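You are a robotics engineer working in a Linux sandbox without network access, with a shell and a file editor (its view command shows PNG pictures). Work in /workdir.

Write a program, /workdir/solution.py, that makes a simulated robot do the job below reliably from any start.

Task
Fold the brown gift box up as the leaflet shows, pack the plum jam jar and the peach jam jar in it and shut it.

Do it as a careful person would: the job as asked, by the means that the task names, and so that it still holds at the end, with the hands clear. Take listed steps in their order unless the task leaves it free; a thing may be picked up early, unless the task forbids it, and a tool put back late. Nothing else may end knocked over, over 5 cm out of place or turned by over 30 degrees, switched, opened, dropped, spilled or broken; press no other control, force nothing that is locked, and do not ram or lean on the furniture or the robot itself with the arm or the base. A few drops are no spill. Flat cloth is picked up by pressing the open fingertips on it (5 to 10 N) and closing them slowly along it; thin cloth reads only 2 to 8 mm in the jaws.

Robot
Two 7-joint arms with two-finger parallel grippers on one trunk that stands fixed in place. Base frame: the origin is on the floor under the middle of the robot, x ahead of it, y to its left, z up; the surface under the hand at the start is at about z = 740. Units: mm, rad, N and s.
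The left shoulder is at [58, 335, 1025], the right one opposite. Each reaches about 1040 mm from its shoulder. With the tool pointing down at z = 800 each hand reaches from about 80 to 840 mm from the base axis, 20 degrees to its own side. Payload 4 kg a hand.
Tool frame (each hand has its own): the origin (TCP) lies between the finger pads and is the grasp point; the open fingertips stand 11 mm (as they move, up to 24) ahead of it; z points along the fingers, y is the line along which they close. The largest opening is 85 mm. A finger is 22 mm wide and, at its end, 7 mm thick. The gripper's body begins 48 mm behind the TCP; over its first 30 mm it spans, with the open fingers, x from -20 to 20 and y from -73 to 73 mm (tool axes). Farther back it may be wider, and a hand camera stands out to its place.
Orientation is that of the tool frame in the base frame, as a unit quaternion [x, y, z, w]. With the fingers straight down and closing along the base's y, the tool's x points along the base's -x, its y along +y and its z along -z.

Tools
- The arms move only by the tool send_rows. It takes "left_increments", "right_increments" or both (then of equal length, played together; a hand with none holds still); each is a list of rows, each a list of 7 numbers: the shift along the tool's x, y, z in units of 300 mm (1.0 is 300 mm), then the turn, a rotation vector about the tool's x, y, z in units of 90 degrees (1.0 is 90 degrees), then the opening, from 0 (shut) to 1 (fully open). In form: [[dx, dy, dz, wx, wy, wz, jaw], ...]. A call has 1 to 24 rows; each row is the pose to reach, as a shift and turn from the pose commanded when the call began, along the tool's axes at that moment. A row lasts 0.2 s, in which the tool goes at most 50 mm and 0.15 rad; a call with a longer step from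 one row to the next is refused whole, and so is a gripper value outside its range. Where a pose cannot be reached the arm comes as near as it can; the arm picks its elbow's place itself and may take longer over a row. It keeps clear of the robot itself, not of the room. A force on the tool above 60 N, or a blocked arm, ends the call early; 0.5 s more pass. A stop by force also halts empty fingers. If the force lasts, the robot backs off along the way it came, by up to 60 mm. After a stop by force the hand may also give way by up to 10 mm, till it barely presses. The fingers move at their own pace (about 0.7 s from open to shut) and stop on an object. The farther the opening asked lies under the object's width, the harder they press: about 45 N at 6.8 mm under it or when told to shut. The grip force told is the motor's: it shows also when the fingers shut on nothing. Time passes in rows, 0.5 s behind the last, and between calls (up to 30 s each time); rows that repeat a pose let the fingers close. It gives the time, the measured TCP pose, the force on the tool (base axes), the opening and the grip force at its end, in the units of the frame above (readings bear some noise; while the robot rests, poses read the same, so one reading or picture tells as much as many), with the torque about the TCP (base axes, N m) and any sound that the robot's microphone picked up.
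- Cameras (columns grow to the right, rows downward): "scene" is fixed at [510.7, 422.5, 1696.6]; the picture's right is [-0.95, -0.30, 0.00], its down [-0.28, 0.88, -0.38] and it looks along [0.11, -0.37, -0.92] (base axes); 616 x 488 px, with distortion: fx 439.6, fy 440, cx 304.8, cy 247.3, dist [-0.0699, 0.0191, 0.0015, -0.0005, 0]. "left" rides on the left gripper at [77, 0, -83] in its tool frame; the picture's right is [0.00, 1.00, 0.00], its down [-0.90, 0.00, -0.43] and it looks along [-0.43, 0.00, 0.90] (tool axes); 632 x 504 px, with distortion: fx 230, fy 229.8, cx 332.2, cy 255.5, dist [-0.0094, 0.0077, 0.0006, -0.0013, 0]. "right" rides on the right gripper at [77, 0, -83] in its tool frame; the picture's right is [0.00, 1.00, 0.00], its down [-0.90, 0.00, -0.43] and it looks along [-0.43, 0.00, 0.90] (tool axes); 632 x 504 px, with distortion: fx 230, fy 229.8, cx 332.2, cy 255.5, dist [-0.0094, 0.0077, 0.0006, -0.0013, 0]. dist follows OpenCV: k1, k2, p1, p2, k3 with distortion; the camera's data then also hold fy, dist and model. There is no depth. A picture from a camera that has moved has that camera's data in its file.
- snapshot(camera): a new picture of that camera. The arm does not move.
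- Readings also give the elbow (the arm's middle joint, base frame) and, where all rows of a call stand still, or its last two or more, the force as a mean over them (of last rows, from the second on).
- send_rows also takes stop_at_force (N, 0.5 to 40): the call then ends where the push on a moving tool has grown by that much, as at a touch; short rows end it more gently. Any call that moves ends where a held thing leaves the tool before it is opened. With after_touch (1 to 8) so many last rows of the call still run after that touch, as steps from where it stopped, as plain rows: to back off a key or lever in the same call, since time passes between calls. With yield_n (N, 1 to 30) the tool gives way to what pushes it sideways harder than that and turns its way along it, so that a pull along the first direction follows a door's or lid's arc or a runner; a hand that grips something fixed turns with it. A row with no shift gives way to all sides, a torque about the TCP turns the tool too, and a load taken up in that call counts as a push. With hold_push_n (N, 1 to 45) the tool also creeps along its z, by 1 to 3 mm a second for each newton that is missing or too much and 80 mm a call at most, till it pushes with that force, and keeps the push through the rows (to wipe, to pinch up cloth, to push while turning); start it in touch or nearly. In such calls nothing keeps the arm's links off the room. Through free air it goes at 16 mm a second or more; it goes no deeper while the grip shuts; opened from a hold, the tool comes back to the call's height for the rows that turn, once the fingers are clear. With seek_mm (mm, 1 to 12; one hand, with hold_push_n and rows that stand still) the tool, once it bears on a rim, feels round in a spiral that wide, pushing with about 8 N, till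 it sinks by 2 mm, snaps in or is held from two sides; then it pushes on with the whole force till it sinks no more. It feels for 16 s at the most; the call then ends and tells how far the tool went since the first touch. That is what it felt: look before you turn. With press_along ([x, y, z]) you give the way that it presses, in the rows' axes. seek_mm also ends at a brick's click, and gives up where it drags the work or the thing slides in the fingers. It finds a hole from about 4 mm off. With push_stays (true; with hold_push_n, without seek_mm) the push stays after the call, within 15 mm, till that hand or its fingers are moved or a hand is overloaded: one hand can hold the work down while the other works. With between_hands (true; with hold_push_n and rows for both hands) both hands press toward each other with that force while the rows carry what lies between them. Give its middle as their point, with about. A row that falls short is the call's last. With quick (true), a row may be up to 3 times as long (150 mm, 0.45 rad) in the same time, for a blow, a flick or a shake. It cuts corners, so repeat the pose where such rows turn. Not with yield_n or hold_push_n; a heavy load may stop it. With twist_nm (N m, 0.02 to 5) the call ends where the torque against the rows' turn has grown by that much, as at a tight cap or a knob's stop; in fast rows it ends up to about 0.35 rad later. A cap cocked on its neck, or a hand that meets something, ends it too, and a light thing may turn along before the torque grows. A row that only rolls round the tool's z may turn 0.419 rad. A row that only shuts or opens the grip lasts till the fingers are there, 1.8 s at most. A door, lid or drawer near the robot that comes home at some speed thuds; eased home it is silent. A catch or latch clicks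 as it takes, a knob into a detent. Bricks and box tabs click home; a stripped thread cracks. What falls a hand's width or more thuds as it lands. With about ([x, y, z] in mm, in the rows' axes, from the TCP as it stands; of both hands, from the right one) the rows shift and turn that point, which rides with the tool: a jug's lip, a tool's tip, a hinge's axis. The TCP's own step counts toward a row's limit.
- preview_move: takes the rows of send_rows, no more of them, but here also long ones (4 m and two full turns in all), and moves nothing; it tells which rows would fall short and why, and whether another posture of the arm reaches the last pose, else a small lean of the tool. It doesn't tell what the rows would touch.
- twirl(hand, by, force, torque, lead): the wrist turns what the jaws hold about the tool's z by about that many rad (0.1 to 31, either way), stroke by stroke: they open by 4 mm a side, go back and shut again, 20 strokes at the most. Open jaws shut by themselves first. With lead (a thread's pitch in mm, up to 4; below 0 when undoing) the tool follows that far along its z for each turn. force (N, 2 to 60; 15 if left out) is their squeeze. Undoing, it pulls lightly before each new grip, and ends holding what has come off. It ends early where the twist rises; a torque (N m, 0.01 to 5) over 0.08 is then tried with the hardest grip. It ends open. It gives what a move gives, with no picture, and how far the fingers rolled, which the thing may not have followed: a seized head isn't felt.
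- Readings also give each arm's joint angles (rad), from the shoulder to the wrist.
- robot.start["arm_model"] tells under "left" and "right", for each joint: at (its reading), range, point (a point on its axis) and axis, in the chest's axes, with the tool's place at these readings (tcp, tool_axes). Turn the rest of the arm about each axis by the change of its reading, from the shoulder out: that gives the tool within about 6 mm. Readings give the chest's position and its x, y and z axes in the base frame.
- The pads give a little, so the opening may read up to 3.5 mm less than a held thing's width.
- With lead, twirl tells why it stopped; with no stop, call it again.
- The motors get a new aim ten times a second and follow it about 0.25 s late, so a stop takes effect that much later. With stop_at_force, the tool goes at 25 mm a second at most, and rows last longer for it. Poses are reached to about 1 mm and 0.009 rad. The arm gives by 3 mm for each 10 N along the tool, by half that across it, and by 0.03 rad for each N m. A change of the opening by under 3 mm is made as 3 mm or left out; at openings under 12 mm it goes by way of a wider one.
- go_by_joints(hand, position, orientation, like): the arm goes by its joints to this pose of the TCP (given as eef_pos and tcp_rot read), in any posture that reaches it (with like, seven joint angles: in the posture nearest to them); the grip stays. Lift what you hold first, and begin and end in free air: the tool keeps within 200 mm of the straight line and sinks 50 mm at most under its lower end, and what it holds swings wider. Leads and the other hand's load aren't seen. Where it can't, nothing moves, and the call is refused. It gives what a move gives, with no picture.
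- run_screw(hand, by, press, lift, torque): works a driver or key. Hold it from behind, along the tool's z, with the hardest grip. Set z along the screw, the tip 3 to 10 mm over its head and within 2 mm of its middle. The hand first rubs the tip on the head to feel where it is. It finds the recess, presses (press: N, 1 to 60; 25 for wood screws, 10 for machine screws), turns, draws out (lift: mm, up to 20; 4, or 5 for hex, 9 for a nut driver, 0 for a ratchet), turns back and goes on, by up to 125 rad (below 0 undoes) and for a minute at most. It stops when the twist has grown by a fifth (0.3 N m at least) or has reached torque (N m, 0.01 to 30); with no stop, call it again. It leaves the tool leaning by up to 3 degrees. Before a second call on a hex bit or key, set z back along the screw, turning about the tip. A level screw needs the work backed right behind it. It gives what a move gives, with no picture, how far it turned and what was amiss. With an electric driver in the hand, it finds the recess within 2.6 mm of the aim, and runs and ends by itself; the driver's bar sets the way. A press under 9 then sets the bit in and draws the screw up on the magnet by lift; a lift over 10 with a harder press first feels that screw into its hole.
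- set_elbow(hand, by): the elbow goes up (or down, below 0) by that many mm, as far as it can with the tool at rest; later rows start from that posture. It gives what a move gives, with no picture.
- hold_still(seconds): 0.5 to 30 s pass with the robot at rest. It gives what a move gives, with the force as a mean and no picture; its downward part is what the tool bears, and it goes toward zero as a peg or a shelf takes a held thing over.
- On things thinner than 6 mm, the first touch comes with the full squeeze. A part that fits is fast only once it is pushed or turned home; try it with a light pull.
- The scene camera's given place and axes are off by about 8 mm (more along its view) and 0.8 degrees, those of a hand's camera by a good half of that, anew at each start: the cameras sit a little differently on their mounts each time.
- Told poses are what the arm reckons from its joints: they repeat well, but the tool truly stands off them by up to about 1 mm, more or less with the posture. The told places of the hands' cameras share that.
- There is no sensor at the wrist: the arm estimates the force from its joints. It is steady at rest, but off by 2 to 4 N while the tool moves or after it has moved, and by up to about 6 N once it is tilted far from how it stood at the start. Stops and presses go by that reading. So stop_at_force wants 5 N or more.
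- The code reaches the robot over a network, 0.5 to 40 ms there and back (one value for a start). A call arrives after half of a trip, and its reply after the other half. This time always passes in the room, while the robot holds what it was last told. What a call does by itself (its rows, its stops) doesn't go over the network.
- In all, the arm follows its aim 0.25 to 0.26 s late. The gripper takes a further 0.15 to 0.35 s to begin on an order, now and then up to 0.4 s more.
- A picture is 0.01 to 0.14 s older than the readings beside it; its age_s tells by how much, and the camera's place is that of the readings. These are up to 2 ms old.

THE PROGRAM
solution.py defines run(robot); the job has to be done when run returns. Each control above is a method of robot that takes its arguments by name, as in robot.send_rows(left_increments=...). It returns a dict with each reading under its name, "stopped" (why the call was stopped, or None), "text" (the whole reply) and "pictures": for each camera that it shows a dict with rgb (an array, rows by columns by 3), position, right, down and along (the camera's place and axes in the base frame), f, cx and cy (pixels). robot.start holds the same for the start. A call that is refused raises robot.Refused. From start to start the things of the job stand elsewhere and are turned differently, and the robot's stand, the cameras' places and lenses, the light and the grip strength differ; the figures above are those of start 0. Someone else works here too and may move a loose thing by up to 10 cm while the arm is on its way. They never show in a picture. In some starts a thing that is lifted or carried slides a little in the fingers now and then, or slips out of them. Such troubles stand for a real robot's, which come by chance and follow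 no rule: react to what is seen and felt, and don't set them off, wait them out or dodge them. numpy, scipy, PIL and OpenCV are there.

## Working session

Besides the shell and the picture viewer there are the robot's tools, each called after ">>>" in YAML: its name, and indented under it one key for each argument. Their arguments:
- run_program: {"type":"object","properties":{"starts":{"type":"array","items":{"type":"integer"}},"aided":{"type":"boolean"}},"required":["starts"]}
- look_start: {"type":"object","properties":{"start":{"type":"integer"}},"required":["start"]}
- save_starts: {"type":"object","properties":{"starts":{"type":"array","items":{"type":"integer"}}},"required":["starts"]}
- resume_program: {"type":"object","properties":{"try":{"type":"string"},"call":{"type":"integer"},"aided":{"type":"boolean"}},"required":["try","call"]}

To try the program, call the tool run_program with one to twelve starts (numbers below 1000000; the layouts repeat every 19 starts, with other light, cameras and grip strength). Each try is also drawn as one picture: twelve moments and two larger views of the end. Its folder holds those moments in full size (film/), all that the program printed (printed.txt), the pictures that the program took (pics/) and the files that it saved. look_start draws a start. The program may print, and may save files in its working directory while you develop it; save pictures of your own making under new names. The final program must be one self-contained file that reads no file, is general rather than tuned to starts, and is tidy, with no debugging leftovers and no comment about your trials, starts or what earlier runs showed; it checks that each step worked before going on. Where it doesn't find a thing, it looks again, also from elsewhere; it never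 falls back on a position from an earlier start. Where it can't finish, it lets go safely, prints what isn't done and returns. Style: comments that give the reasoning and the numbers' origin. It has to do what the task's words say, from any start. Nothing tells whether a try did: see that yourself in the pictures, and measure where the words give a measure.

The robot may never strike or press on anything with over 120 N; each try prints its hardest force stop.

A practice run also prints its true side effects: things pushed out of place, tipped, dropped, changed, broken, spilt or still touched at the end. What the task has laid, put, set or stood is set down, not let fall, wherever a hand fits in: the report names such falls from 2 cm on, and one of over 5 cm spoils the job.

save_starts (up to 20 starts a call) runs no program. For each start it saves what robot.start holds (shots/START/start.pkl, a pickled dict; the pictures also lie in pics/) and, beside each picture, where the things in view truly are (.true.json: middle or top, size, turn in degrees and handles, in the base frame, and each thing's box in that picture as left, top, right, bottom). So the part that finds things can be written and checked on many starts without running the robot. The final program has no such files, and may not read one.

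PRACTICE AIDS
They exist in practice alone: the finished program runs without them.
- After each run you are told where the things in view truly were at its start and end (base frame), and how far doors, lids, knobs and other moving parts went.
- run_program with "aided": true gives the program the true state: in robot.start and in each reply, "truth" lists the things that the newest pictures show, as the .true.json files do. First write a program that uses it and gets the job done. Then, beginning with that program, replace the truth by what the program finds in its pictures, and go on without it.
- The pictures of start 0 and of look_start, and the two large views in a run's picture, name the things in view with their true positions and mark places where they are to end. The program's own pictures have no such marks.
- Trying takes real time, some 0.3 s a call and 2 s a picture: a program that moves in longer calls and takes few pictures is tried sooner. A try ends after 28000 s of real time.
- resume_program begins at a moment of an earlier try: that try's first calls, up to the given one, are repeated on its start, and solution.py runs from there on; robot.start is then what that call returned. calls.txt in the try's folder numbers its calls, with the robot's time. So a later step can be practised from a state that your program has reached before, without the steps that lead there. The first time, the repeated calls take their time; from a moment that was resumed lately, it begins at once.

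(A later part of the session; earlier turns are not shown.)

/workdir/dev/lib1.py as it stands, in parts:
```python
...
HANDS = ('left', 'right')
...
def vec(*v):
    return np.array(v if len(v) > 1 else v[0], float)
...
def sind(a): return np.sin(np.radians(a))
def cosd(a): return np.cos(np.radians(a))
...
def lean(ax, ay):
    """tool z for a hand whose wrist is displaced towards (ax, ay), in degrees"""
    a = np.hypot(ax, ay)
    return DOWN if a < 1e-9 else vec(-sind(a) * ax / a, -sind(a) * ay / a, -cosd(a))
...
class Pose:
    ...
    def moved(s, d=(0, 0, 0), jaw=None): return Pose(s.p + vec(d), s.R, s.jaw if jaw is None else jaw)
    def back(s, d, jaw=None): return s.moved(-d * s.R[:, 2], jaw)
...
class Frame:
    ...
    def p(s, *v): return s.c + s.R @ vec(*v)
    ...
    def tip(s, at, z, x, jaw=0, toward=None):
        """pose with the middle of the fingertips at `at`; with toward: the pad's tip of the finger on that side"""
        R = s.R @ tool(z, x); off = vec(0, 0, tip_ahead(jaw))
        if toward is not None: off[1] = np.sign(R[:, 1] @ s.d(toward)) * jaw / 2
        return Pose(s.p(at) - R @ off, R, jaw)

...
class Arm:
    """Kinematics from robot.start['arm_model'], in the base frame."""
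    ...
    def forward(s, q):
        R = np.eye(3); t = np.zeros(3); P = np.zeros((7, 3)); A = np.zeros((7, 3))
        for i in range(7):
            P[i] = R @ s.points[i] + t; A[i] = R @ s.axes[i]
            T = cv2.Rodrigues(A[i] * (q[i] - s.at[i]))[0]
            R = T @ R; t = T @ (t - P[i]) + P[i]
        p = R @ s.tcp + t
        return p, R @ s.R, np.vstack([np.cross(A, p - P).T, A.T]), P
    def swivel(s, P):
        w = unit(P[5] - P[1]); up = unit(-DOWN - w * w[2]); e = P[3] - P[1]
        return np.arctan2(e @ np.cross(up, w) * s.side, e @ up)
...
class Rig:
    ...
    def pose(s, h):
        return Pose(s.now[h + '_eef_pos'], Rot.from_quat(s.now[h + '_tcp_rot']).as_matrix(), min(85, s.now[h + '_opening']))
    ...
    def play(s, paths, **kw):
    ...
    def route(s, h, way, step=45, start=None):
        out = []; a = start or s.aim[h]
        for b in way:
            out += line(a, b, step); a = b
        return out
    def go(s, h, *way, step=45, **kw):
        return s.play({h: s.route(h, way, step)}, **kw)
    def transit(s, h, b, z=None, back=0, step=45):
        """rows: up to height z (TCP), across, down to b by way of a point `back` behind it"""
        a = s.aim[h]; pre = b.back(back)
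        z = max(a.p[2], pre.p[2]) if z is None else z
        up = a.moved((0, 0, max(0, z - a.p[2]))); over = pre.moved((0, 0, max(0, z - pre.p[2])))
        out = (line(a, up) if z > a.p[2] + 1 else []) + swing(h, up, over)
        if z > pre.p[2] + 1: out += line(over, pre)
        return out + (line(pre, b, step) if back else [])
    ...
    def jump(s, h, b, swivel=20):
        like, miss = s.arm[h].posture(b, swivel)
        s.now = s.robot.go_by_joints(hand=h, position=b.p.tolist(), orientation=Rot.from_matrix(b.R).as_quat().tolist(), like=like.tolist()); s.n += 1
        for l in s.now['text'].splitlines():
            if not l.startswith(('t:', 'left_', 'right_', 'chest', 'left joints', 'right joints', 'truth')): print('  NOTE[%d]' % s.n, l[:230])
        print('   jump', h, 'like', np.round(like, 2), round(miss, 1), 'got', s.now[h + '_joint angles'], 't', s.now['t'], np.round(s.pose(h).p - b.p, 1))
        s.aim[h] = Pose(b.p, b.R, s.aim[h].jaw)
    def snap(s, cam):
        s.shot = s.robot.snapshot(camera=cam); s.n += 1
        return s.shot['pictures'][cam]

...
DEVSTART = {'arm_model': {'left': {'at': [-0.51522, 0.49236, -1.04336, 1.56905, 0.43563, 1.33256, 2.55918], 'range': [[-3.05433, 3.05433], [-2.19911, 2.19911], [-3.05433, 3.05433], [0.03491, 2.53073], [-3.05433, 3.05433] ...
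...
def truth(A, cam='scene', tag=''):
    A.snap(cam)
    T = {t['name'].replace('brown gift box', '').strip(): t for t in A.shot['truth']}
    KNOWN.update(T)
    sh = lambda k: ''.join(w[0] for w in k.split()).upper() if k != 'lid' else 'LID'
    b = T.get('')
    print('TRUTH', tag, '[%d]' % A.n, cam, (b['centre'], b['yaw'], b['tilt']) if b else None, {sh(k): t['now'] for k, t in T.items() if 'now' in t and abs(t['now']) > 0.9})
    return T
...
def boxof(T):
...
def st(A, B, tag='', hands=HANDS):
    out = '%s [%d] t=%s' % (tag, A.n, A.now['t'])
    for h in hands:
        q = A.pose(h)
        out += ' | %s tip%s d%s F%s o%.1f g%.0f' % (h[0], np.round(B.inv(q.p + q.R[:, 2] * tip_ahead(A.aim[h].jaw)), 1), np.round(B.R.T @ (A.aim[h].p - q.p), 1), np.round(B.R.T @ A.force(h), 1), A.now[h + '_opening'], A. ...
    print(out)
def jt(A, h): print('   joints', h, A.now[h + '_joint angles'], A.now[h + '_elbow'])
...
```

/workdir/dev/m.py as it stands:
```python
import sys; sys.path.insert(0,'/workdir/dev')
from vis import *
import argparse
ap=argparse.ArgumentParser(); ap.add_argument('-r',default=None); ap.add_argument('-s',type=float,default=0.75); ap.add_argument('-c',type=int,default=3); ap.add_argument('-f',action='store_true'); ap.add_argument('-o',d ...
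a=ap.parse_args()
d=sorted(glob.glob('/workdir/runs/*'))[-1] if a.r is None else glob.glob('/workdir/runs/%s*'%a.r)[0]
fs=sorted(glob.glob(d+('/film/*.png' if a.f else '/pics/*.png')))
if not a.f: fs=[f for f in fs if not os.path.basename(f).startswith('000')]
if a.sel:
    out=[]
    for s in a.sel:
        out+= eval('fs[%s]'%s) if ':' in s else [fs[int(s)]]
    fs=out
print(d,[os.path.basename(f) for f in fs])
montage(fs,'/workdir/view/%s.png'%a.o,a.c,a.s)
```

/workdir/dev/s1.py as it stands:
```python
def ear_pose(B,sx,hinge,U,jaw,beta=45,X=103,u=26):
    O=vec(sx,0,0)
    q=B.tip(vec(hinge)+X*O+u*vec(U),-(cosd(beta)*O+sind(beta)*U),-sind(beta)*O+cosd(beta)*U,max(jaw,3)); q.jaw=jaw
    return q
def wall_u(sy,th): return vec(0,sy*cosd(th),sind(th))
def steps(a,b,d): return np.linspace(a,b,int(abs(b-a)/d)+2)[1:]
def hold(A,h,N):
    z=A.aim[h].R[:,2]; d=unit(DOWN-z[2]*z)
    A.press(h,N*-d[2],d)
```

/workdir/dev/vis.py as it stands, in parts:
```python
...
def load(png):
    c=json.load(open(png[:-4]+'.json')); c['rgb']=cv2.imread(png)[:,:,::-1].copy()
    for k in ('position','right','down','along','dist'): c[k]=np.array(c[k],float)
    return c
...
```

```bash
cd /workdir && grep "jump\|NOTE" runs/018_start3/printed.txt | cut -c1-200; cat > dev/t_comp.py <<'EOF'
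exec(open('/workdir/dev/lib1.py').read())
import pickle,glob
D=pickle.load(open(glob.glob('/workdir/runs/018*/**/comp.pkl',recursive=True)[0],'rb'))
arm={h:Arm(DEVSTART,h) for h in HANDS}
rows=[];b={}
for d in D:
    if d['tag']=='free': b[d['h']]=d; continue
    if d['tag']=='up': continue
    J=arm[d['h']].forward(d['q'])[2].copy(); J[:3]/=1000
    W=np.r_[d['F']-b[d['h']]['F'],d['T']-b[d['h']]['T']]
    rows.append((J,W,-np.r_[d['dp']/1000,d['dr']],d['R'],d))
def C(x,J,R):
    Cj=J@np.diag([x[0]]*4+[x[1]]*3)@J.T*1e-3
    z=R[:,2]; Cj[:3,:3]+=(x[2]*np.eye(3)+x[3]*np.outer(z,z))*1e-3; Cj[3:,3:]+=x[4]*np.eye(3)
    return Cj
def res(x): return np.concatenate([(C(x,J,R)@W-dx)*[1000,1000,1000,100,100,100] for J,W,dx,R,d in rows])
r=least_squares(res,[0.5,1,0.15,0.15,0.03]); print(r.x,r.fun.reshape(-1,6).std(0))
for (J,W,dx,R,d),e in list(zip(rows,r.fun.reshape(-1,6)))[::3]: print(d['h'],d['tag'],np.round(W,2),np.round(dx*1000,1),np.round(e,1))
EOF
python3 dev/t_comp.py
```

```text
   jump left like [-0.44  0.71 -0.51  1.66  0.02  0.93 -1.59] 0.0 got [-0.429, 0.709, -0.489, 1.651, -0.005, 0.939, -1.573] t 20.4 [ 0.4 -0.3  0. ]
   jump right like [ 0.5   0.81 -0.46  1.45  0.35  0.58 -2.54] 0.0 got [0.508, 0.808, -0.442, 1.45, 0.333, 0.581, -2.529] t 34.2 [ 0.3 -0.2  0.1]
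   jump left like [-0.57  0.63 -0.57  1.76  0.43  0.87  2.93] 0.0 got [-0.59, 0.644, -0.607, 1.758, 0.459, 0.885, 2.899] t 57.7 [0.4 0.1 0.4]
   jump right like [ 0.46  0.85 -0.44  1.25  0.36  1.11  2.24] 0.0 got [0.443, 0.86, -0.475, 1.251, 0.393, 1.122, 2.217] t 72.3 [-0.1 -0.   0.1]
   jump left like [-0.06  0.94 -0.41  1.06  0.35  1.21 -0.34] 0.0 got [-0.065, 0.941, -0.419, 1.056, 0.36, 1.216, -0.344] t 92.0 [-0.3  0.5 -0.3]
   jump right like [ 0.27  0.79 -0.47  1.59 -0.22  0.54  2.77] 0.0 got [0.246, 0.799, -0.513, 1.595, -0.161, 0.534, 2.721] t 94.5 [ 0.1 -0.6 -0.1]
[0.95671664 1.74760889 0.20390186 0.13208516 0.0094532 ] [0.70445815 0.76948299 0.77705105 0.31871422 0.31144037 0.1431754 ]
left (0, 0, -4) [-2.9  -0.2  14.1   0.04  0.22  0.  ] [ 0.4 -0.2  6.5  1.8 -1.3 -2.1] [-0.3 -0.3  0.4 -0.2  0.1  0.1]
right (0, 0, -10) [-3.2  -6.4  17.6  -0.14  0.31  0.07] [ 0.3  0.2 11.9  2.4 -5.5 -1.8] [ 1.4 -0.9  0.2  0.2  0.1  0.1]
left (4, 0, -15) [-13.4    2.5   38.2   -0.02   0.33   0.02] [-3.2 -0.2 17.2  4.4  9.9 -4. ] [-0.1  0.5  0.8 -0.6 -0.7  0.1]
right (-4, 0, -15) [-2.2  -6.6  21.9  -0.13 -0.12  0.08] [  4.3   0.2  16.8   5.5 -14.1  -1.6] [-0.4  0.  -0.6  0.3 -0.   0.1]
left (0, -4, -15) [-6.8   6.6  36.3   0.21  0.4  -0.14] [ 0.6  3.7 17.2 11.8  0.5 -1.4] [ 0.7  0.2  0.8 -0.7 -0.5  0.1]
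right (0, 0, -6) [-1.7  -2.8  10.6  -0.05 -0.17  0.11] [ 0.5  0.3  8.   3.6 -7.3  0.9] [ 0.8  0.3 -0.1  0.1 -0.1  0. ]
left (0, 0, -10) [-4.6   0.5  18.2   0.08  0.07  0.13] [ 0.2 -0.4  9.6  4.  -2.   1.1] [-0.1  1.4 -0.5  0.  -0.1  0.1]
right (0, 0, -15) [-5.8  -6.2  22.    0.06 -0.05 -0.02] [-0.2 -0.1 13.2 -0.  -0.   1.1] [ 0.6 -0.4  0.3  0.3 -0.7 -0.2]
left (-4, 0, -15) [-0.7   0.1  25.    0.16 -0.14  0.16] [  4.6  -0.3  14.5   6.1 -11.9   1.1] [-0.2  1.1 -0.9 -0.  -0.2  0.1]
right (0, 4, -15) [ -5.1  -11.    21.3   -0.1    0.09   0.15] [ 0.9 -3.7 13.3 -6.  -0.1 -0.9] [ 0.3 -1.  -1.1  0.2 -0.4  0. ]
left (0, 0, -6) [-0.8  -0.3   8.8   0.39  0.26 -0.04] [ 0.8 -0.2  5.7  2.  -4.   1.1] [ 0.   0.4 -1.1  0.3  0.4 -0.2]
right (0, 0, -4) [-1.9  -2.2   8.   -0.01  0.13  0.19] [ 0.   0.   4.1  2.3 -4.3  2.7] [-0.2  0.   0.6 -0.   0.3  0. ]
left (0, 0, -15) [-8.2   1.   21.6  -0.04  0.16  0.03] [ 0.5 -0.3 14.6  4.  -4.   1.1] [-0.3 -0.1 -0.4 -0.5 -0.2 -0.1]
right (4, 0, -15) [-8.   -5.8  24.4  -0.04  0.28  0.14] [-2.5  1.  14.4  8.6 -4.7  4.7] [ 0.1 -0.2 -0.2 -0.2  0.3  0.1]
left (0, 4, -15) [-4.   -4.   18.9   0.05 -0.11  0.14] [  2.9  -4.1  14.6  -3.9 -10.   -0.9] [-0.6 -0.6 -0.9 -0.  -0.2  0. ]
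right (0, -4, -15) [-2.3   1.4  21.4   0.07  0.17  0.14] [  1.4   4.9  14.5  15.  -12.4   2.6] [ 0.2 -0.4 -0.1 -0.4  0.3  0. ]
```

```bash
cd /workdir && python3 - <<'EOF'
s=open('dev/lib1.py').read()
s=s.replace("    def snap(s, cam):",'''    def loaded(s, h, pose, force):
        """the aim at which the hand, held back at `pose`, exerts `force`"""
        J = s.arm[h].forward(s.now[h + '_joint angles'])[2]; z = pose.R[:, 2]
        give = J @ (vec(0.96, 0.96, 0.96, 0.96, 1.75, 1.75, 1.75) * 1e-6 * (J[:3].T @ force))
        return Pose(pose.p + give[:3] + 0.2 * force + 0.13 * z * (z @ force), Rot.from_rotvec(give[3:]).as_matrix() @ pose.R, pose.jaw)
    def reach(s, goals, z=None, back=40, swivel=20):
        """bring hands to a point `back` behind their goal, set the elbow, and go in"""
        s.play({h: s.transit(h, q.back(back), z) for h, q in goals.items()})
        for h, q in goals.items():
            sw = np.degrees(s.arm[h].swivel(s.arm[h].forward(s.now[h + '_joint angles'])[3]))
            if abs(sw - swivel) > 25 or np.linalg.norm(s.pose(h).p - q.back(back).p) > 5: print('   swivel', h, round(sw)); s.jump(h, q.back(back), swivel)
        if back: s.play({h: s.route(h, [q], 20) for h, q in goals.items()})
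    def snap(s, cam):''',1)
open('dev/lib1.py','w').write(s)
EOF
cat > dev/e7.py <<'EOF'
def run(robot):
    A=Rig(robot); A.n=6; A.aim['left'].jaw=0; A.aim['right'].jaw=0
    B=Frame(505.1,225,-88.8)
    H=B.tip((-10,10,5.5),lean(-15,0),(0,-1,0))
    j=30; X=25
    def W(Y,z): return B.tip((X,Y,z),lean(0,-6),(1,0,0),j,toward=(0,-1,0))
    A.reach({'left':H.back(3),'right':W(-123,1.2)}); st(A,B,'ready'); jt(A,'left'); jt(A,'right')
    A.go('left',A.loaded('left',H,B.d(0,-1,-20)),A.loaded('left',H,B.d(0,-4,-35)),step=6); st(A,B,'hold')
    z0=1.2; L=61.5
    def P(t,Fr=10):
        U=wall_u(-1,t); Tn=vec(0,sind(t),cosd(t))
        return A.loaded('right',W(-54-(L-1)*cosd(t),z0+(L-1)*sind(t)),B.d(-Fr*U+min(t/25,1)*6*Tn))
    A.go('right',P(0),step=5); st(A,B,'poke')
    for a in ((5,10),(15,20,25),(32,40,48,55)):
        A.go('right',*[P(t) for t in a]); st(A,B,'arc %d'%a[-1])
    T=truth(A,'right')
    if T['front wall']['now']<30: return
    for Y in (-70,-52):
        A.go('right',A.loaded('right',W(Y,46),B.d(0,8,-3)),step=5); st(A,B,'in %d'%Y); truth(A,'right')
    A.go('right',W(-95,48),W(-100,90),step=15)
    A.go('left',H.back(3),H.back(60)); A.go('right',A.aim['right'].moved((0,-200,50)))
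    T=truth(A,'left'); B=boxof(T); th=T['front wall']['now']
    if th<45: return
    hg=(0,-54,1.5); lo=(0,-54,0.5)
    A.reach({'left':ear_pose(B,-1,hg,wall_u(-1,th),20)},back=60,z=880); st(A,B,'fork'); jt(A,'left')
    A.snap('left')
    q=ear_pose(B,-1,hg,wall_u(-1,th),0); A.go('left',q,q); st(A,B,'pinch')
    A.play({'left':[ear_pose(B,-1,lo,wall_u(-1,t),0) for t in steps(th,116,7)]}); st(A,B,'bent'); jt(A,'left'); truth(A,'scene')
    A.play({'left':[ear_pose(B,-1,hg,wall_u(-1,t),0) for t in steps(116,55,7)]}); st(A,B,'tilted'); jt(A,'left'); T=truth(A,'scene'); print(T.get('back wall'))
EOF
cat dev/lib1.py dev/s1.py dev/e7.py > solution.py
```

```text
(no output)
```

>>> resume_program:
  try: "015_start3"
  call: 6
  aided: true

```text
start 3: the program ran to its end; ended at 25 s after 9 calls; force stops 0; side effects: gift box is still touched; picture: runs/019_start3/film.png
truly, at the start (base frame, mm): brown gift box middle [572.0, 196.0, 741.0], turned -90.0 degrees; plum jam jar middle [549.0, -171.0, 763.0], turned -87.0 degrees; brown gift box inside top [576.0, 196.0, 743.0], turned -90.0 degrees; peach jam jar middle [636.0, -196.0, 763.0], turned -86.0 degrees; brown gift box left front ear middle [488.0, 310.0, 741.0], turned to -0.0 degrees (shut 90.0, open 0.0); brown gift box front wall middle [487.0, 197.0, 741.0], turned to 0.0 degrees (shut 90.0, open 0.0); brown gift box left outer wall middle [573.0, 321.0, 741.0], turned to -0.0 degrees (shut 90.0, open 0.0); brown gift box left wall top middle [573.0, 356.0, 741.0], turned to 0.0 degrees (shut 90.0, open 0.0); brown gift box left inner wall middle [573.0, 390.0, 741.0], turned to 0.0 degrees (shut 90.0, open 0.0); brown gift box right inner wall middle [571.0, 2.0, 741.0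], turned to 0.0 degrees (shut 90.0, open 0.0); brown gift box right front ear middle [487.0, 83.0, 741.0], turned to -0.0 degrees (shut 90.0, open 0.0); brown gift box left back ear middle [657.0, 310.0, 741.0], turned to 0.0 degrees (shut 90.0, open 0.0); brown gift box back wall middle [658.0, 196.0, 741.0], turned to -0.0 degrees (shut 90.0, open 0.0); brown gift box right wall top middle [571.0, 36.0, 741.0], turned to 0.0 degrees (shut 90.0, open 0.0); brown gift box right outer wall middle [571.0, 71.0, 741.0], turned to -0.0 degrees (shut 90.0, open 0.0); brown gift box right back ear middle [656.0, 82.0, 741.0], turned to 0.0 degrees (shut 90.0, open 0.0)
truly, at the end (base frame, mm): brown gift box middle [502.0, 220.0, 741.0], turned -88.0 degrees; plum jam jar middle [549.0, -171.0, 763.0], turned -87.0 degrees; brown gift box inside top [506.0, 220.0, 743.0], turned -88.0 degrees; peach jam jar middle [636.0, -196.0, 763.0], turned -86.0 degrees; brown gift box front wall middle [417.0, 218.0, 741.0], turned to -0.0 degrees (shut 90.0, open 0.0); brown gift box back wall middle [588.0, 223.0, 741.0], turned to -0.0 degrees (shut 90.0, open 0.0); brown gift box left outer wall middle [499.0, 345.0, 742.0], turned to 0.0 degrees (shut 90.0, open 0.0); brown gift box right front ear middle [421.0, 104.0, 742.0], turned to 0.1 degrees (shut 90.0, open 0.0); brown gift box left back ear middle [583.0, 336.0, 742.0], turned to 0.0 degrees (shut 90.0, open 0.0); brown gift box left front ear middle [415.0, 332.0, 742.0], turned to 0.0 degrees (shut 90.0, open 0.0); brown gift box left wall top middle [498.0, 380.0, 742.0], turned to 0.5 degrees (shut 90.0, open 0.0); brown gift box right outer wall middle [506.0, 95.0, 742.0], turned to 0.0 degrees (shut 90.0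, open 0.0); brown gift box right back ear middle [589.0, 109.0, 742.0], turned to 0.0 degrees (shut 90.0, open 0.0); brown gift box lid middle [672.0, 225.0, 742.0], turned to 0.0 degrees (shut 90.0, open 0.0); brown gift box right wall top middle [507.0, 61.0, 742.0], turned to 0.6 degrees (shut 90.0, open 0.0); brown gift box left inner wall middle [497.0, 414.0, 742.0], turned to 0.0 degrees (shut 90.0, open 0.0)
truly, parts that move: brown gift box left front ear turns from 90 (shut) to 0 (open) degrees: -0 at the start, -0 to -0 on the way, 0 at the end; brown gift box front wall turns from 90 (shut) to 0 (open) degrees: 0 at the start, -0.1 to 0 on the way, -0 at the end; brown gift box left outer wall turns from 90 (shut) to 0 (open) degrees: -0 at the start, -0 to -0 on the way, 0 at the end; brown gift box left wall top turns from 90 (shut) to 0 (open) degrees: 0 at the start, 0 to 0.5 on the way, 0.5 at the end; brown gift box left inner wall turns from 90 (shut) to 0 (open) degrees: 0 at the start, 0 to 0 on the way, 0 at the end; brown gift box right inner wall turns from 90 (shut) to 0 (open) degrees: 0 at the start, 0 to 0 on the way, 0 at the end; brown gift box right front ear turns from 90 (shut) to 0 (open) degrees: -0 at the start, -0 to 0.1 on the way, 0.1 at the end; brown gift box left back ear turns from 90 (shut) to 0 (open) degrees: 0 at the start, 0 to 0 on the way, 0 at the end
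   swivel right -54
   jump right like [ 0.87  0.97 -0.4   1.18  0.49  1.04 -2.9 ] 0.0 got [0.888, 0.962, -0.346, 1.175, 0.435, 1.025, -2.859] t 17.8 [0.5 0.3 0.7]
ready [9] t=18.9 | l tip[-10.6   9.9   7.5] d[-0.2  0.   0.9] F[-0.8 -0.5  2.7] o0.0 g26 | r tip[  25.2 -107.6    2.8] d[-0.2 -0.6 -0.1] F[ 0.9 -1.  -0.3] o30.0 g0
   joints left [-0.501, 0.948, -0.843, 1.81, 0.66, 0.67, 2.513] [353.8, 500.0, 1274.1]
   joints right [0.895, 1.019, -0.318, 1.187, 0.442, 0.951, -2.864] [287.9, -54.9, 1247.1]
hold [10] t=20.5 | l tip[-10.5   9.3   2.4] d[ -1.1  -8.2 -16.1] F[-2.8  4.6 33.1] o0.0 g26 | r tip[  25.2 -108.1    3.2] d[-0.3 -0.1 -0.5] F[ 1.  -1.1 -0.5] o30.0 g0
poke [11] t=21.8 | l tip[-10.5   9.4   2.4] d[ -1.1  -8.2 -16.1] F[-2.8  4.5 33.3] o0.0 g26 | r tip[ 26.6 -91.2   4.3] d[-0.1  0.4 -0.1] F[ 0.9 -0.   0.4] o30.0 g0
arc 10 [12] t=22.8 | l tip[-10.5   9.4   2.4] d[ -1.1  -8.2 -16.1] F[-2.7  4.7 33. ] o0.0 g26 | r tip[ 26.5 -89.7  15.6] d[-0.   0.3 -0.3] F[-0.3  0.1 -0.7] o30.0 g0
arc 25 [13] t=23.9 | l tip[-10.5   9.4   2.4] d[ -1.1  -8.2 -16.1] F[-2.8  4.5 33.3] o0.0 g25 | r tip[ 26.9 -83.3  31.7] d[-0.2  0.  -0.6] F[-0.  -1.  -0.7] o30.0 g0
arc 55 [14] t=25.2 | l tip[-10.6   9.3   2.3] d[ -1.   -8.3 -16. ] F[-2.2  5.2 33. ] o0.0 g23 | r tip[ 27.6 -66.4  50.4] d[ 0.5  1.4 -0.3] F[ 0.4 -2.6 -0.4] o30.0 g0
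TRUTH  [15] right ([502.0, 220.0, 741.0], -88.0, 0) {}
```

```bash
cd /workdir; head -14 $(ls -d runs/* | tail -1)/printed.txt | cut -c1-220
```

```text
   swivel right -54
   jump right like [ 0.87  0.97 -0.4   1.18  0.49  1.04 -2.9 ] 0.0 got [0.888, 0.962, -0.346, 1.175, 0.435, 1.025, -2.859] t 17.8 [0.5 0.3 0.7]
ready [9] t=18.9 | l tip[-10.6   9.9   7.5] d[-0.2  0.   0.9] F[-0.8 -0.5  2.7] o0.0 g26 | r tip[  25.2 -107.6    2.8] d[-0.2 -0.6 -0.1] F[ 0.9 -1.  -0.3] o30.0 g0
   joints left [-0.501, 0.948, -0.843, 1.81, 0.66, 0.67, 2.513] [353.8, 500.0, 1274.1]
   joints right [0.895, 1.019, -0.318, 1.187, 0.442, 0.951, -2.864] [287.9, -54.9, 1247.1]
hold [10] t=20.5 | l tip[-10.5   9.3   2.4] d[ -1.1  -8.2 -16.1] F[-2.8  4.6 33.1] o0.0 g26 | r tip[  25.2 -108.1    3.2] d[-0.3 -0.1 -0.5] F[ 1.  -1.1 -0.5] o30.0 g0
poke [11] t=21.8 | l tip[-10.5   9.4   2.4] d[ -1.1  -8.2 -16.1] F[-2.8  4.5 33.3] o0.0 g26 | r tip[ 26.6 -91.2   4.3] d[-0.1  0.4 -0.1] F[ 0.9 -0.   0.4] o30.0 g0
arc 10 [12] t=22.8 | l tip[-10.5   9.4   2.4] d[ -1.1  -8.2 -16.1] F[-2.7  4.7 33. ] o0.0 g26 | r tip[ 26.5 -89.7  15.6] d[-0.   0.3 -0.3] F[-0.3  0.1 -0.7] o30.0 g0
arc 25 [13] t=23.9 | l tip[-10.5   9.4   2.4] d[ -1.1  -8.2 -16.1] F[-2.8  4.5 33.3] o0.0 g25 | r tip[ 26.9 -83.3  31.7] d[-0.2  0.  -0.6] F[-0.  -1.  -0.7] o30.0 g0
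arc 55 [14] t=25.2 | l tip[-10.6   9.3   2.3] d[ -1.   -8.3 -16. ] F[-2.2  5.2 33. ] o0.0 g23 | r tip[ 27.6 -66.4  50.4] d[ 0.5  1.4 -0.3] F[ 0.4 -2.6 -0.4] o30.0 g0
TRUTH  [15] right ([502.0, 220.0, 741.0], -88.0, 0) {}
```

```bash
cd /workdir && python3 - <<'EOF'
s=open('dev/e7.py').read()
s=s.replace("H=B.tip((-10,10,5.5),lean(-15,0),(0,-1,0))","H=B.tip((0,20,6),lean(0,18),(0,1,0))")
s=s.replace("lean(0,-6),(1,0,0),j","lean(0,-6),(-1,0,0),j")
s=s.replace("'right':W(-123,1.2)}","'right':W(-120,3)}")
s=s.replace("    z0=1.2; L=61.5\n","    A.go('right',A.loaded('right',W(-120,0),B.d(0,0,-3))); st(A,B,'down')\n    z0=-0.5; L=61.5\n")
s=s.replace("B.d(-Fr*U+min(t/25,1)*6*Tn))","B.d(-Fr*U+(min(t/25,1)*6 if t else -3)*Tn))")
s=s.replace("((5,10),(15","((2,5,10),(15")
open('dev/e7.py','w').write(s)
EOF
cat dev/lib1.py dev/s1.py dev/e7.py > solution.py
```

```text
(no output)
```

>>> resume_program:
  try: "015_start3"
  call: 6
  aided: true

```text
start 3: the program ran to its end; ended at 34 s after 19 calls; force stops 0; side effects: none; picture: runs/020_start3/film.png
truly, at the start (base frame, mm): brown gift box middle [572.0, 196.0, 741.0], turned -90.0 degrees; plum jam jar middle [549.0, -171.0, 763.0], turned -87.0 degrees; brown gift box inside top [576.0, 196.0, 743.0], turned -90.0 degrees; peach jam jar middle [636.0, -196.0, 763.0], turned -86.0 degrees; brown gift box left front ear middle [488.0, 310.0, 741.0], turned to -0.0 degrees (shut 90.0, open 0.0); brown gift box front wall middle [487.0, 197.0, 741.0], turned to 0.0 degrees (shut 90.0, open 0.0); brown gift box left outer wall middle [573.0, 321.0, 741.0], turned to -0.0 degrees (shut 90.0, open 0.0); brown gift box left wall top middle [573.0, 356.0, 741.0], turned to 0.0 degrees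 (shut 90.0, open 0.0); brown gift box left inner wall middle [573.0, 390.0, 741.0], turned to 0.0 degrees (shut 90.0, open 0.0); brown gift box right inner wall middle [571.0, 2.0, 741.0], turned to 0.0 degrees (shut 90.0, open 0.0); brown gift box right front ear middle [487.0, 83.0, 741.0], turned to -0.0 degrees (shut 90.0, open 0.0); brown gift box left back ear middle [657.0, 310.0, 741.0], turned to 0.0 degrees (shut 90.0, open 0.0); brown gift box back wall middle [658.0, 196.0, 741.0], turned to -0.0 degrees (shut 90.0, open 0.0); brown gift box right wall top middle [571.0, 36.0, 741.0], turned to 0.0 degrees (shut 90.0, open 0.0); brown gift box right outer wall middle [571.0, 71.0, 741.0], turned to -0.0 degrees (shut 90.0, open 0.0); brown gift box right back ear middle [656.0, 82.0, 741.0], turned to 0.0 degrees (shut 90.0, open 0.0)
truly, at the end (base frame, mm): brown gift box middle [505.0, 225.0, 742.0], turned -89.0 degrees; plum jam jar middle [549.0, -171.0, 763.0], turned -87.0 degrees; brown gift box inside top [509.0, 225.0, 743.0], turned -89.0 degrees; peach jam jar middle [636.0, -196.0, 763.0], turned -86.0 degrees; brown gift box back wall middle [591.0, 227.0, 741.0], turned to -0.0 degrees (shut 90.0, open 0.0); brown gift box front wall middle [429.0, 224.0, 763.0], turned to 43.1 degrees (shut 90.0, open 0.0); brown gift box right back ear middle [592.0, 113.0, 742.0], turned to 0.0 degrees (shut 90.0, open 0.0); brown gift box left back ear middle [587.0, 341.0, 742.0], turned to 0.0 degrees (shut 90.0, open 0.0); brown gift box lid middle [675.0, 229.0, 741.0], turned to 0.0 degrees (shut 90.0, open 0.0); brown gift box right outer wall middle [508.0, 100.0, 742.0], turned to 0.0 degrees (shut 90.0, open 0.0); brown gift box left outer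 wall middle [503.0, 350.0, 742.0], turned to 0.0 degrees (shut 90.0, open 0.0); brown gift box right front ear middle [432.0, 110.0, 762.0], turned to 0.0 degrees (shut 90.0, open 0.0); brown gift box left front ear middle [427.0, 337.0, 762.0], turned to 0.0 degrees (shut 90.0, open 0.0); brown gift box right lid wing middle [677.0, 124.0, 742.0], turned to 0.0 degrees (shut 90.0, open 0.0); brown gift box left lid wing middle [673.0, 334.0, 742.0], turned to 0.0 degrees (shut 90.0, open 0.0); brown gift box right wall top middle [509.0, 65.0, 742.0], turned to 0.6 degrees (shut 90.0, open 0.0)
truly, parts that move: brown gift box left front ear turns from 90 (shut) to 0 (open) degrees: -0 at the start, -0 to -0 on the way, 0 at the end; brown gift box front wall turns from 90 (shut) to 0 (open) degrees: 0 at the start, 0 to 89.7 on the way, 43.1 at the end; brown gift box left outer wall turns from 90 (shut) to 0 (open) degrees: -0 at the start, -0 to -0 on the way, 0 at the end; brown gift box left wall top turns from 90 (shut) to 0 (open) degrees: 0 at the start, 0 to 0.5 on the way, 0.5 at the end; brown gift box left inner wall turns from 90 (shut) to 0 (open) degrees: 0 at the start, 0 to 0 on the way, 0 at the end; brown gift box right inner wall turns from 90 (shut) to 0 (open) degrees: 0 at the start, 0 to 0 on the way, 0 at the end; brown gift box right front ear turns from 90 (shut) to 0 (open) degrees: -0 at the start, -0 to -0 on the way, 0 at the end; brown gift box left back ear turns from 90 (shut) to 0 (open) degrees: 0 at the start, 0 to 0 on the way, 0 at the end
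   swivel left -13
   jump left like [-0.03  0.96 -0.41  1.26  0.25  1.29 -0.4 ] 0.0 got [-0.012, 0.953, -0.379, 1.25, 0.23, 1.299, -0.382] t 14.3 [ 0.2 -0.3  0. ]
   swivel right -14
   jump right like [ 0.86  0.97 -0.4   1.17  0.49  1.04  0.25] 0.0 got [0.864, 0.972, -0.4, 1.169, 0.496, 1.042, 0.246] t 17.1 [ 0.2 -0.2 -0.2]
ready [10] t=18.2 | l tip[ 0.1 20.7  8.7] d[0.  0.2 0.1] F[-0.3 -0.6  2.4] o0.0 g25 | r tip[  25.2 -104.8    4.2] d[-0.2 -0.2  0.3] F[1.1 0.1 0.3] o30.0 g0
   joints left [-0.016, 0.983, -0.368, 1.333, 0.237, 1.182, -0.387] [409.1, 341.1, 1259.9]
   joints right [0.869, 1.031, -0.379, 1.178, 0.511, 0.974, 0.236] [297.1, -59.0, 1243.0]
hold [11] t=19.8 | l tip[-0.2 19.5  5.2] d[ -1.6  -7.6 -20. ] F[-1.3  0.7 37.4] o0.0 g23 | r tip[  25.2 -105.2    5.2] d[-0.1  0.2 -0.7] F[0.6 0.2 0. ] o30.0 g0
down [12] t=20.5 | l tip[-0.2 19.4  5.2] d[ -1.6  -7.6 -20. ] F[-1.3  0.6 37.6] o0.0 g22 | r tip[  26.4 -106.    -0.3] d[-0.6  0.5 -0.5] F[-0.3  0.9  1.9] o30.0 g0
poke [13] t=21.6 | l tip[-0.2 19.5  5.2] d[ -1.6  -7.6 -20. ] F[-1.4  0.8 37.4] o0.0 g22 | r tip[  26.5 -100.5    0.1] d[0.9 9.  0.1] F[  1.5 -10.1   1.7] o31.5 g5
arc 10 [14] t=22.8 | l tip[-0.2 19.5  5.2] d[ -1.6  -7.6 -20. ] F[-1.3  0.9 37.4] o0.0 g23 | r tip[ 26.3 -99.4  10.6] d[0.3 9.7 2.9] F[ 2.3 -9.7 -1.5] o31.5 g6
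arc 25 [15] t=23.9 | l tip[-0.2 19.6  5.2] d[ -1.6  -7.7 -20. ] F[-1.4  1.  37.3] o0.0 g23 | r tip[ 26.3 -93.6  28.1] d[0.4 9.9 1.1] F[  1.8 -12.    0.4] o31.5 g6
arc 55 [16] t=25.3 | l tip[-0.2 19.6  5.2] d[ -1.6  -7.7 -20. ] F[-1.3  1.1 37.4] o0.0 g23 | r tip[ 26.3 -72.6  52.4] d[ 1.7  7.4 -4. ] F[ 1.4 -8.2  6.3] o31.2 g4
TRUTH  [17] right ([505.0, 225.0, 741.0], -89.0, 0) {'FW': 56.2}
in -70 [18] t=26.6 | l tip[-0.2 19.6  5.2] d[ -1.6  -7.7 -20. ] F[-1.2  0.9 37.4] o0.0 g23 | r tip[ 27.9 -50.7  44.8] d[-0.6  2.2  1.4] F[ 0.9 -2.9 -2.2] o30.4 g1
TRUTH  [19] right ([505.0, 225.0, 741.0], -89.0, 0) {'FW': 78.1}
in -52 [20] t=28.1 | l tip[-0.1 19.8  5.8] d[ -1.4  -8.7 -20.3] F[-2.8  7.6 35.5] o0.0 g23 | r tip[ 26.6 -40.5  46.5] d[ 0.8 10.3 -0.1] F[  5.7 -16.    2.9] o29.6 g0
TRUTH  [21] right ([506.0, 225.0, 741.0], -89.0, 0) {'FW': 89.7}
TRUTH  [25] left ([505.0, 225.0, 742.0], -89.0, 0) {'FW': 43.1}
```

```bash
cd /workdir; head -14 $(ls -d runs/* | tail -1)/printed.txt | cut -c1-220
```

```text
   swivel left -13
   jump left like [-0.03  0.96 -0.41  1.26  0.25  1.29 -0.4 ] 0.0 got [-0.012, 0.953, -0.379, 1.25, 0.23, 1.299, -0.382] t 14.3 [ 0.2 -0.3  0. ]
   swivel right -14
   jump right like [ 0.86  0.97 -0.4   1.17  0.49  1.04  0.25] 0.0 got [0.864, 0.972, -0.4, 1.169, 0.496, 1.042, 0.246] t 17.1 [ 0.2 -0.2 -0.2]
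ready [10] t=18.2 | l tip[ 0.1 20.7  8.7] d[0.  0.2 0.1] F[-0.3 -0.6  2.4] o0.0 g25 | r tip[  25.2 -104.8    4.2] d[-0.2 -0.2  0.3] F[1.1 0.1 0.3] o30.0 g0
   joints left [-0.016, 0.983, -0.368, 1.333, 0.237, 1.182, -0.387] [409.1, 341.1, 1259.9]
   joints right [0.869, 1.031, -0.379, 1.178, 0.511, 0.974, 0.236] [297.1, -59.0, 1243.0]
hold [11] t=19.8 | l tip[-0.2 19.5  5.2] d[ -1.6  -7.6 -20. ] F[-1.3  0.7 37.4] o0.0 g23 | r tip[  25.2 -105.2    5.2] d[-0.1  0.2 -0.7] F[0.6 0.2 0. ] o30.0 g0
down [12] t=20.5 | l tip[-0.2 19.4  5.2] d[ -1.6  -7.6 -20. ] F[-1.3  0.6 37.6] o0.0 g22 | r tip[  26.4 -106.    -0.3] d[-0.6  0.5 -0.5] F[-0.3  0.9  1.9] o30.0 g0
poke [13] t=21.6 | l tip[-0.2 19.5  5.2] d[ -1.6  -7.6 -20. ] F[-1.4  0.8 37.4] o0.0 g22 | r tip[  26.5 -100.5    0.1] d[0.9 9.  0.1] F[  1.5 -10.1   1.7] o31.5 g5
arc 10 [14] t=22.8 | l tip[-0.2 19.5  5.2] d[ -1.6  -7.6 -20. ] F[-1.3  0.9 37.4] o0.0 g23 | r tip[ 26.3 -99.4  10.6] d[0.3 9.7 2.9] F[ 2.3 -9.7 -1.5] o31.5 g6
arc 25 [15] t=23.9 | l tip[-0.2 19.6  5.2] d[ -1.6  -7.7 -20. ] F[-1.4  1.  37.3] o0.0 g23 | r tip[ 26.3 -93.6  28.1] d[0.4 9.9 1.1] F[  1.8 -12.    0.4] o31.5 g6
arc 55 [16] t=25.3 | l tip[-0.2 19.6  5.2] d[ -1.6  -7.7 -20. ] F[-1.3  1.1 37.4] o0.0 g23 | r tip[ 26.3 -72.6  52.4] d[ 1.7  7.4 -4. ] F[ 1.4 -8.2  6.3] o31.2 g4
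TRUTH  [17] right ([505.0, 225.0, 741.0], -89.0, 0) {'FW': 56.2}
```

```bash
cd /workdir && cat > dev/e7.py <<'EOF'
def run(robot):
    A=Rig(robot); A.n=6; A.aim['left'].jaw=0; A.aim['right'].jaw=0
    B=Frame(505.1,225,-88.8)
    H=B.tip((0,40,7.3),lean(0,25),(0,1,0))
    j=30; X=25
    def W(Y,z,t=-6): return B.tip((X,Y,z),lean(0,t),(-1,0,0),j,toward=(0,-1,0))
    A.reach({'left':H.back(3),'right':W(-120,3)}); st(A,B,'ready')
    A.play({'left':[A.loaded('left',H,B.d(0,-2,-20)),A.loaded('left',H,B.d(0,-5,-35))],'right':[A.loaded('right',W(-120,0),B.d(0,0,-3))]}); st(A,B,'hold')
    z0=-0.5; L=61.5
    def P(t,Fr=10):
        U=wall_u(-1,t); Tn=vec(0,sind(t),cosd(t))
        return A.loaded('right',W(-54-(L-1)*cosd(t),z0+(L-1)*sind(t)),B.d(-Fr*U+(min(t/25,1)*5 if t else -3)*Tn))
    A.go('right',P(0),P(0),*[P(t) for t in (2,5,10,15,20,25,32,40,48,55)],step=5); st(A,B,'arc')
    def Q(t):  # the pad's tip on the wall's outer face, 46 from the crease
        U=wall_u(-1,t); Tn=vec(0,sind(t),cosd(t)); c=vec(0,-54,1.5)+46*U-1.5*Tn
        return A.loaded('right',W(c[1],c[2],np.interp(t,[70,110],[-6,-12])),B.d(4*Tn))
    def free(t):
        c=vec(0,-54,1.5)+46*wall_u(-1,t); return W(c[1]-12,c[2],-6)
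    A.go('right',*[Q(t) for t in (70,80,90,100,108)],step=10); st(A,B,'108'); truth(A,'right')
    A.go('right',Q(95),free(80),step=10); st(A,B,'free'); T=truth(A,'right')
    m=108+88-T['front wall']['now']
    A.go('right',Q(95),Q(m-5),Q(m),step=10); st(A,B,'%d'%m); truth(A,'right')
    A.go('right',Q(100),free(88),free(88).moved((0,0,70)),step=15); T=truth(A,'right')
    A.play({'left':A.route('left',[H.back(3),H.back(60)]),'right':A.route('right',[A.aim['right'].moved((0,-250,30))])})
    T=truth(A,'left'); B=boxof(T); th=T['front wall']['now']
    if th<75: return
    hg=(0,-54,1.5); lo=(0,-54,0.5); tilt=35
    U=wall_u(1,tilt-3)
    be=lambda jaw: ear_pose(B,1,vec(0,-54,1.5)+108*U,U,jaw,beta=35)
    A.reach({'left':ear_pose(B,-1,hg,wall_u(-1,th),20)},back=60,z=880); st(A,B,'fork'); jt(A,'left')
    q=ear_pose(B,-1,hg,wall_u(-1,th),0); A.go('left',q,q); st(A,B,'pinch')
    A.play({'left':[ear_pose(B,-1,lo,wall_u(-1,t),0) for t in steps(th,th-tilt,7)]}); st(A,B,'tilted'); jt(A,'left')
    A.reach({'right':be(30).back(70)},back=0); st(A,B,'by the ear'); jt(A,'right')
    T=truth(A,'right'); print(T.get('back wall'),T.get('right back ear'),B.p(vec(114,-54,1.5)+U*138))
    T=truth(A,'scene')
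EOF
cat dev/lib1.py dev/s1.py dev/e7.py > solution.py
```

```text
(no output)
```

>>> resume_program:
  try: "015_start3"
  call: 6
  aided: true

```text
start 3: the program ran to its end; ended at 34 s after 16 calls; force stops 0; side effects: none; picture: runs/021_start3/film.png
truly, at the start (base frame, mm): brown gift box middle [572.0, 196.0, 741.0], turned -90.0 degrees; plum jam jar middle [549.0, -171.0, 763.0], turned -87.0 degrees; brown gift box inside top [576.0, 196.0, 743.0], turned -90.0 degrees; peach jam jar middle [636.0, -196.0, 763.0], turned -86.0 degrees; brown gift box left front ear middle [488.0, 310.0, 741.0], turned to -0.0 degrees (shut 90.0, open 0.0); brown gift box front wall middle [487.0, 197.0, 741.0], turned to 0.0 degrees (shut 90.0, open 0.0); brown gift box left outer wall middle [573.0, 321.0, 741.0], turned to -0.0 degrees (shut 90.0, open 0.0); brown gift box left wall top middle [573.0, 356.0, 741.0], turned to 0.0 degrees (shut 90.0, open 0.0); brown gift box left inner wall middle [573.0, 390.0, 741.0], turned to 0.0 degrees (shut 90.0, open 0.0); brown gift box right inner wall middle [571.0, 2.0, 741.0], turned to 0.0 degrees (shut 90.0, open 0.0); brown gift box right front ear middle [487.0, 83.0, 741.0], turned to -0.0 degrees (shut 90.0, open 0.0); brown gift box left back ear middle [657.0, 310.0, 741.0], turned to 0.0 degrees (shut 90.0, open 0.0); brown gift box back wall middle [658.0, 196.0, 741.0], turned to -0.0 degrees (shut 90.0, open 0.0); brown gift box right wall top middle [571.0, 36.0, 741.0], turned to 0.0 degrees (shut 90.0, open 0.0); brown gift box right outer wall middle [571.0, 71.0, 741.0], turned to -0.0 degrees (shut 90.0, open 0.0); brown gift box right back ear middle [656.0, 82.0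, 741.0], turned to 0.0 degrees (shut 90.0, open 0.0)
truly, at the end (base frame, mm): brown gift box middle [505.0, 225.0, 742.0], turned -89.0 degrees; plum jam jar middle [549.0, -171.0, 763.0], turned -87.0 degrees; brown gift box inside top [509.0, 225.0, 743.0], turned -89.0 degrees; peach jam jar middle [636.0, -196.0, 763.0], turned -86.0 degrees; brown gift box back wall middle [591.0, 227.0, 742.0], turned to 0.0 degrees (shut 90.0, open 0.0); brown gift box lid middle [675.0, 229.0, 742.0], turned to -0.0 degrees (shut 90.0, open 0.0); brown gift box right back ear middle [592.0, 113.0, 742.0], turned to 0.0 degrees (shut 90.0, open 0.0); brown gift box left back ear middle [587.0, 341.0, 742.0], turned to 0.0 degrees (shut 90.0, open 0.0); brown gift box front wall middle [437.0, 224.0, 769.0], turned to 61.4 degrees (shut 90.0, open 0.0); brown gift box right lid wing middle [677.0, 124.0, 742.0], turned to 0.0 degrees (shut 90.0, open 0.0); brown gift box left lid wing middle [673.0, 334.0, 742.0], turned to 0.0 degrees (shut 90.0, open 0.0); brown gift box right outer wall middle [508.0, 100.0, 742.0], turned to 0.6 degrees (shut 90.0, open 0.0); brown gift box left outer wall middle [503.0, 350.0, 742.0], turned to 0.6 degrees (shut 90.0, open 0.0); brown gift box right front ear middle [439.0, 110.0, 768.0], turned to 0.0 degrees (shut 90.0, open 0.0); brown gift box left front ear middle [435.0, 337.0, 768.0], turned to 0.0 degrees (shut 90.0, open 0.0); brown gift box tuck flap middle [755.0, 230.0, 742.0], turned to 0.0 degrees (shut 90.0, open 0.0)
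truly, parts that move: brown gift box left front ear turns from 90 (shut) to 0 (open) degrees: -0 at the start, -0 to -0 on the way, 0 at the end; brown gift box front wall turns from 90 (shut) to 0 (open) degrees: 0 at the start, 0 to 124.2 on the way, 61.4 at the end; brown gift box left outer wall turns from 90 (shut) to 0 (open) degrees: -0 at the start, -0 to 0.7 on the way, 0.6 at the end; brown gift box left wall top turns from 90 (shut) to 0 (open) degrees: 0 at the start, 0 to 0.5 on the way, 0.5 at the end; brown gift box left inner wall turns from 90 (shut) to 0 (open) degrees: 0 at the start, 0 to 0 on the way, 0 at the end; brown gift box right inner wall turns from 90 (shut) to 0 (open) degrees: 0 at the start, 0 to 0 on the way, 0 at the end; brown gift box right front ear turns from 90 (shut) to 0 (open) degrees: -0 at the start, -0 to -0 on the way, 0 at the end; brown gift box left back ear turns from 90 (shut) to 0 (open) degrees: 0 at the start, 0 to 0 on the way, 0 at the end
   swivel left -13
   jump left like [ 0.01  1.11 -0.37  0.94  0.21  1.56 -0.33] 0.0 got [0.026, 1.105, -0.339, 0.937, 0.192, 1.564, -0.316] t 14.3 [-0.  -0.2 -0.4]
   swivel right -14
   jump right like [ 0.86  0.97 -0.4   1.17  0.49  1.04  0.25] 0.0 got [0.866, 0.969, -0.396, 1.171, 0.489, 1.037, 0.25] t 17.1 [-0.4  0.4  0.3]
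ready [10] t=18.2 | l tip[-0.4 41.1  9.4] d[0.3 0.1 0.6] F[-0.7  0.5  2.9] o0.0 g26 | r tip[  25.  -105.4    4.1] d[-0.   0.4  0.4] F[ 0.5  0.5 -0.2] o30.0 g0
hold [11] t=19.2 | l tip[-0.1 40.1  6.7] d[ -1.4  -8.4 -21.3] F[-1.9  4.4 37.2] o0.0 g23 | r tip[  25.5 -105.5   -0.5] d[ 0.2  0.1 -0.3] F[ 0.5 -0.7  0.6] o30.0 g0
arc [12] t=24.1 | l tip[-0.1 40.2  6.7] d[ -1.4  -8.5 -21.3] F[-1.8  4.7 37.4] o0.0 g22 | r tip[ 26.3 -73.1  51.5] d[ 1.6  7.  -3.6] F[ 1.3 -9.5  6.2] o31.2 g4
108 [13] t=25.9 | l tip[-0.1 40.2  6.7] d[ -1.4  -8.5 -21.3] F[-1.8  4.5 37.6] o0.0 g22 | r tip[ 25.1 -25.4  49.3] d[ 0.8  2.  -1. ] F[-0.7 -3.7  2. ] o30.4 g1
TRUTH  [14] right ([506.0, 225.0, 742.0], -89.0, 0) {'FW': 106.6}
free [15] t=27.3 | l tip[-0.1 40.2  6.7] d[ -1.4  -8.5 -21.3] F[-1.7  4.4 37.8] o0.0 g23 | r tip[ 25.6 -59.7  48.8] d[-0.7  0.7 -0.5] F[ 0.4  0.3 -2.6] o30.0 g0
TRUTH  [16] right ([506.0, 225.0, 742.0], -89.0, 0) {'FW': 70.4}
125 [17] t=29.0 | l tip[-0.1 40.2  6.7] d[ -1.4  -8.5 -21.3] F[-1.7  4.3 37.7] o0.0 g23 | r tip[ 25.4 -11.4  44. ] d[ 0.6  0.2 -2.6] F[-1.  -1.9  3. ] o30.0 g1
TRUTH  [18] right ([506.0, 225.0, 741.0], -89.0, 0) {'FW': 124.2}
TRUTH  [20] right ([506.0, 225.0, 742.0], -89.0, 0) {'FW': 61.5}
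TRUTH  [22] left ([505.0, 225.0, 742.0], -89.0, 0) {'FW': 61.4}
```

```bash
cd /workdir; head -14 $(ls -d runs/* | tail -1)/printed.txt | cut -c1-220; python3 dev/m.py -s 0.7 -c 3 -6:
```

```text
   swivel left -13
   jump left like [ 0.01  1.11 -0.37  0.94  0.21  1.56 -0.33] 0.0 got [0.026, 1.105, -0.339, 0.937, 0.192, 1.564, -0.316] t 14.3 [-0.  -0.2 -0.4]
   swivel right -14
   jump right like [ 0.86  0.97 -0.4   1.17  0.49  1.04  0.25] 0.0 got [0.866, 0.969, -0.396, 1.171, 0.489, 1.037, 0.25] t 17.1 [-0.4  0.4  0.3]
ready [10] t=18.2 | l tip[-0.4 41.1  9.4] d[0.3 0.1 0.6] F[-0.7  0.5  2.9] o0.0 g26 | r tip[  25.  -105.4    4.1] d[-0.   0.4  0.4] F[ 0.5  0.5 -0.2] o30.0 g0
hold [11] t=19.2 | l tip[-0.1 40.1  6.7] d[ -1.4  -8.4 -21.3] F[-1.9  4.4 37.2] o0.0 g23 | r tip[  25.5 -105.5   -0.5] d[ 0.2  0.1 -0.3] F[ 0.5 -0.7  0.6] o30.0 g0
arc [12] t=24.1 | l tip[-0.1 40.2  6.7] d[ -1.4  -8.5 -21.3] F[-1.8  4.7 37.4] o0.0 g22 | r tip[ 26.3 -73.1  51.5] d[ 1.6  7.  -3.6] F[ 1.3 -9.5  6.2] o31.2 g4
108 [13] t=25.9 | l tip[-0.1 40.2  6.7] d[ -1.4  -8.5 -21.3] F[-1.8  4.5 37.6] o0.0 g22 | r tip[ 25.1 -25.4  49.3] d[ 0.8  2.  -1. ] F[-0.7 -3.7  2. ] o30.4 g1
TRUTH  [14] right ([506.0, 225.0, 742.0], -89.0, 0) {'FW': 106.6}
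free [15] t=27.3 | l tip[-0.1 40.2  6.7] d[ -1.4  -8.5 -21.3] F[-1.7  4.4 37.8] o0.0 g23 | r tip[ 25.6 -59.7  48.8] d[-0.7  0.7 -0.5] F[ 0.4  0.3 -2.6] o30.0 g0
TRUTH  [16] right ([506.0, 225.0, 742.0], -89.0, 0) {'FW': 70.4}
125 [17] t=29.0 | l tip[-0.1 40.2  6.7] d[ -1.4  -8.5 -21.3] F[-1.7  4.3 37.7] o0.0 g23 | r tip[ 25.4 -11.4  44. ] d[ 0.6  0.2 -2.6] F[-1.  -1.9  3. ] o30.0 g1
TRUTH  [18] right ([506.0, 225.0, 741.0], -89.0, 0) {'FW': 124.2}
TRUTH  [20] right ([506.0, 225.0, 742.0], -89.0, 0) {'FW': 61.5}usage: m.py [-h] [-r R] [-s S] [-c C] [-f] [-o O] [sel ...]
m.py: error: unrecognized arguments: -6:
```

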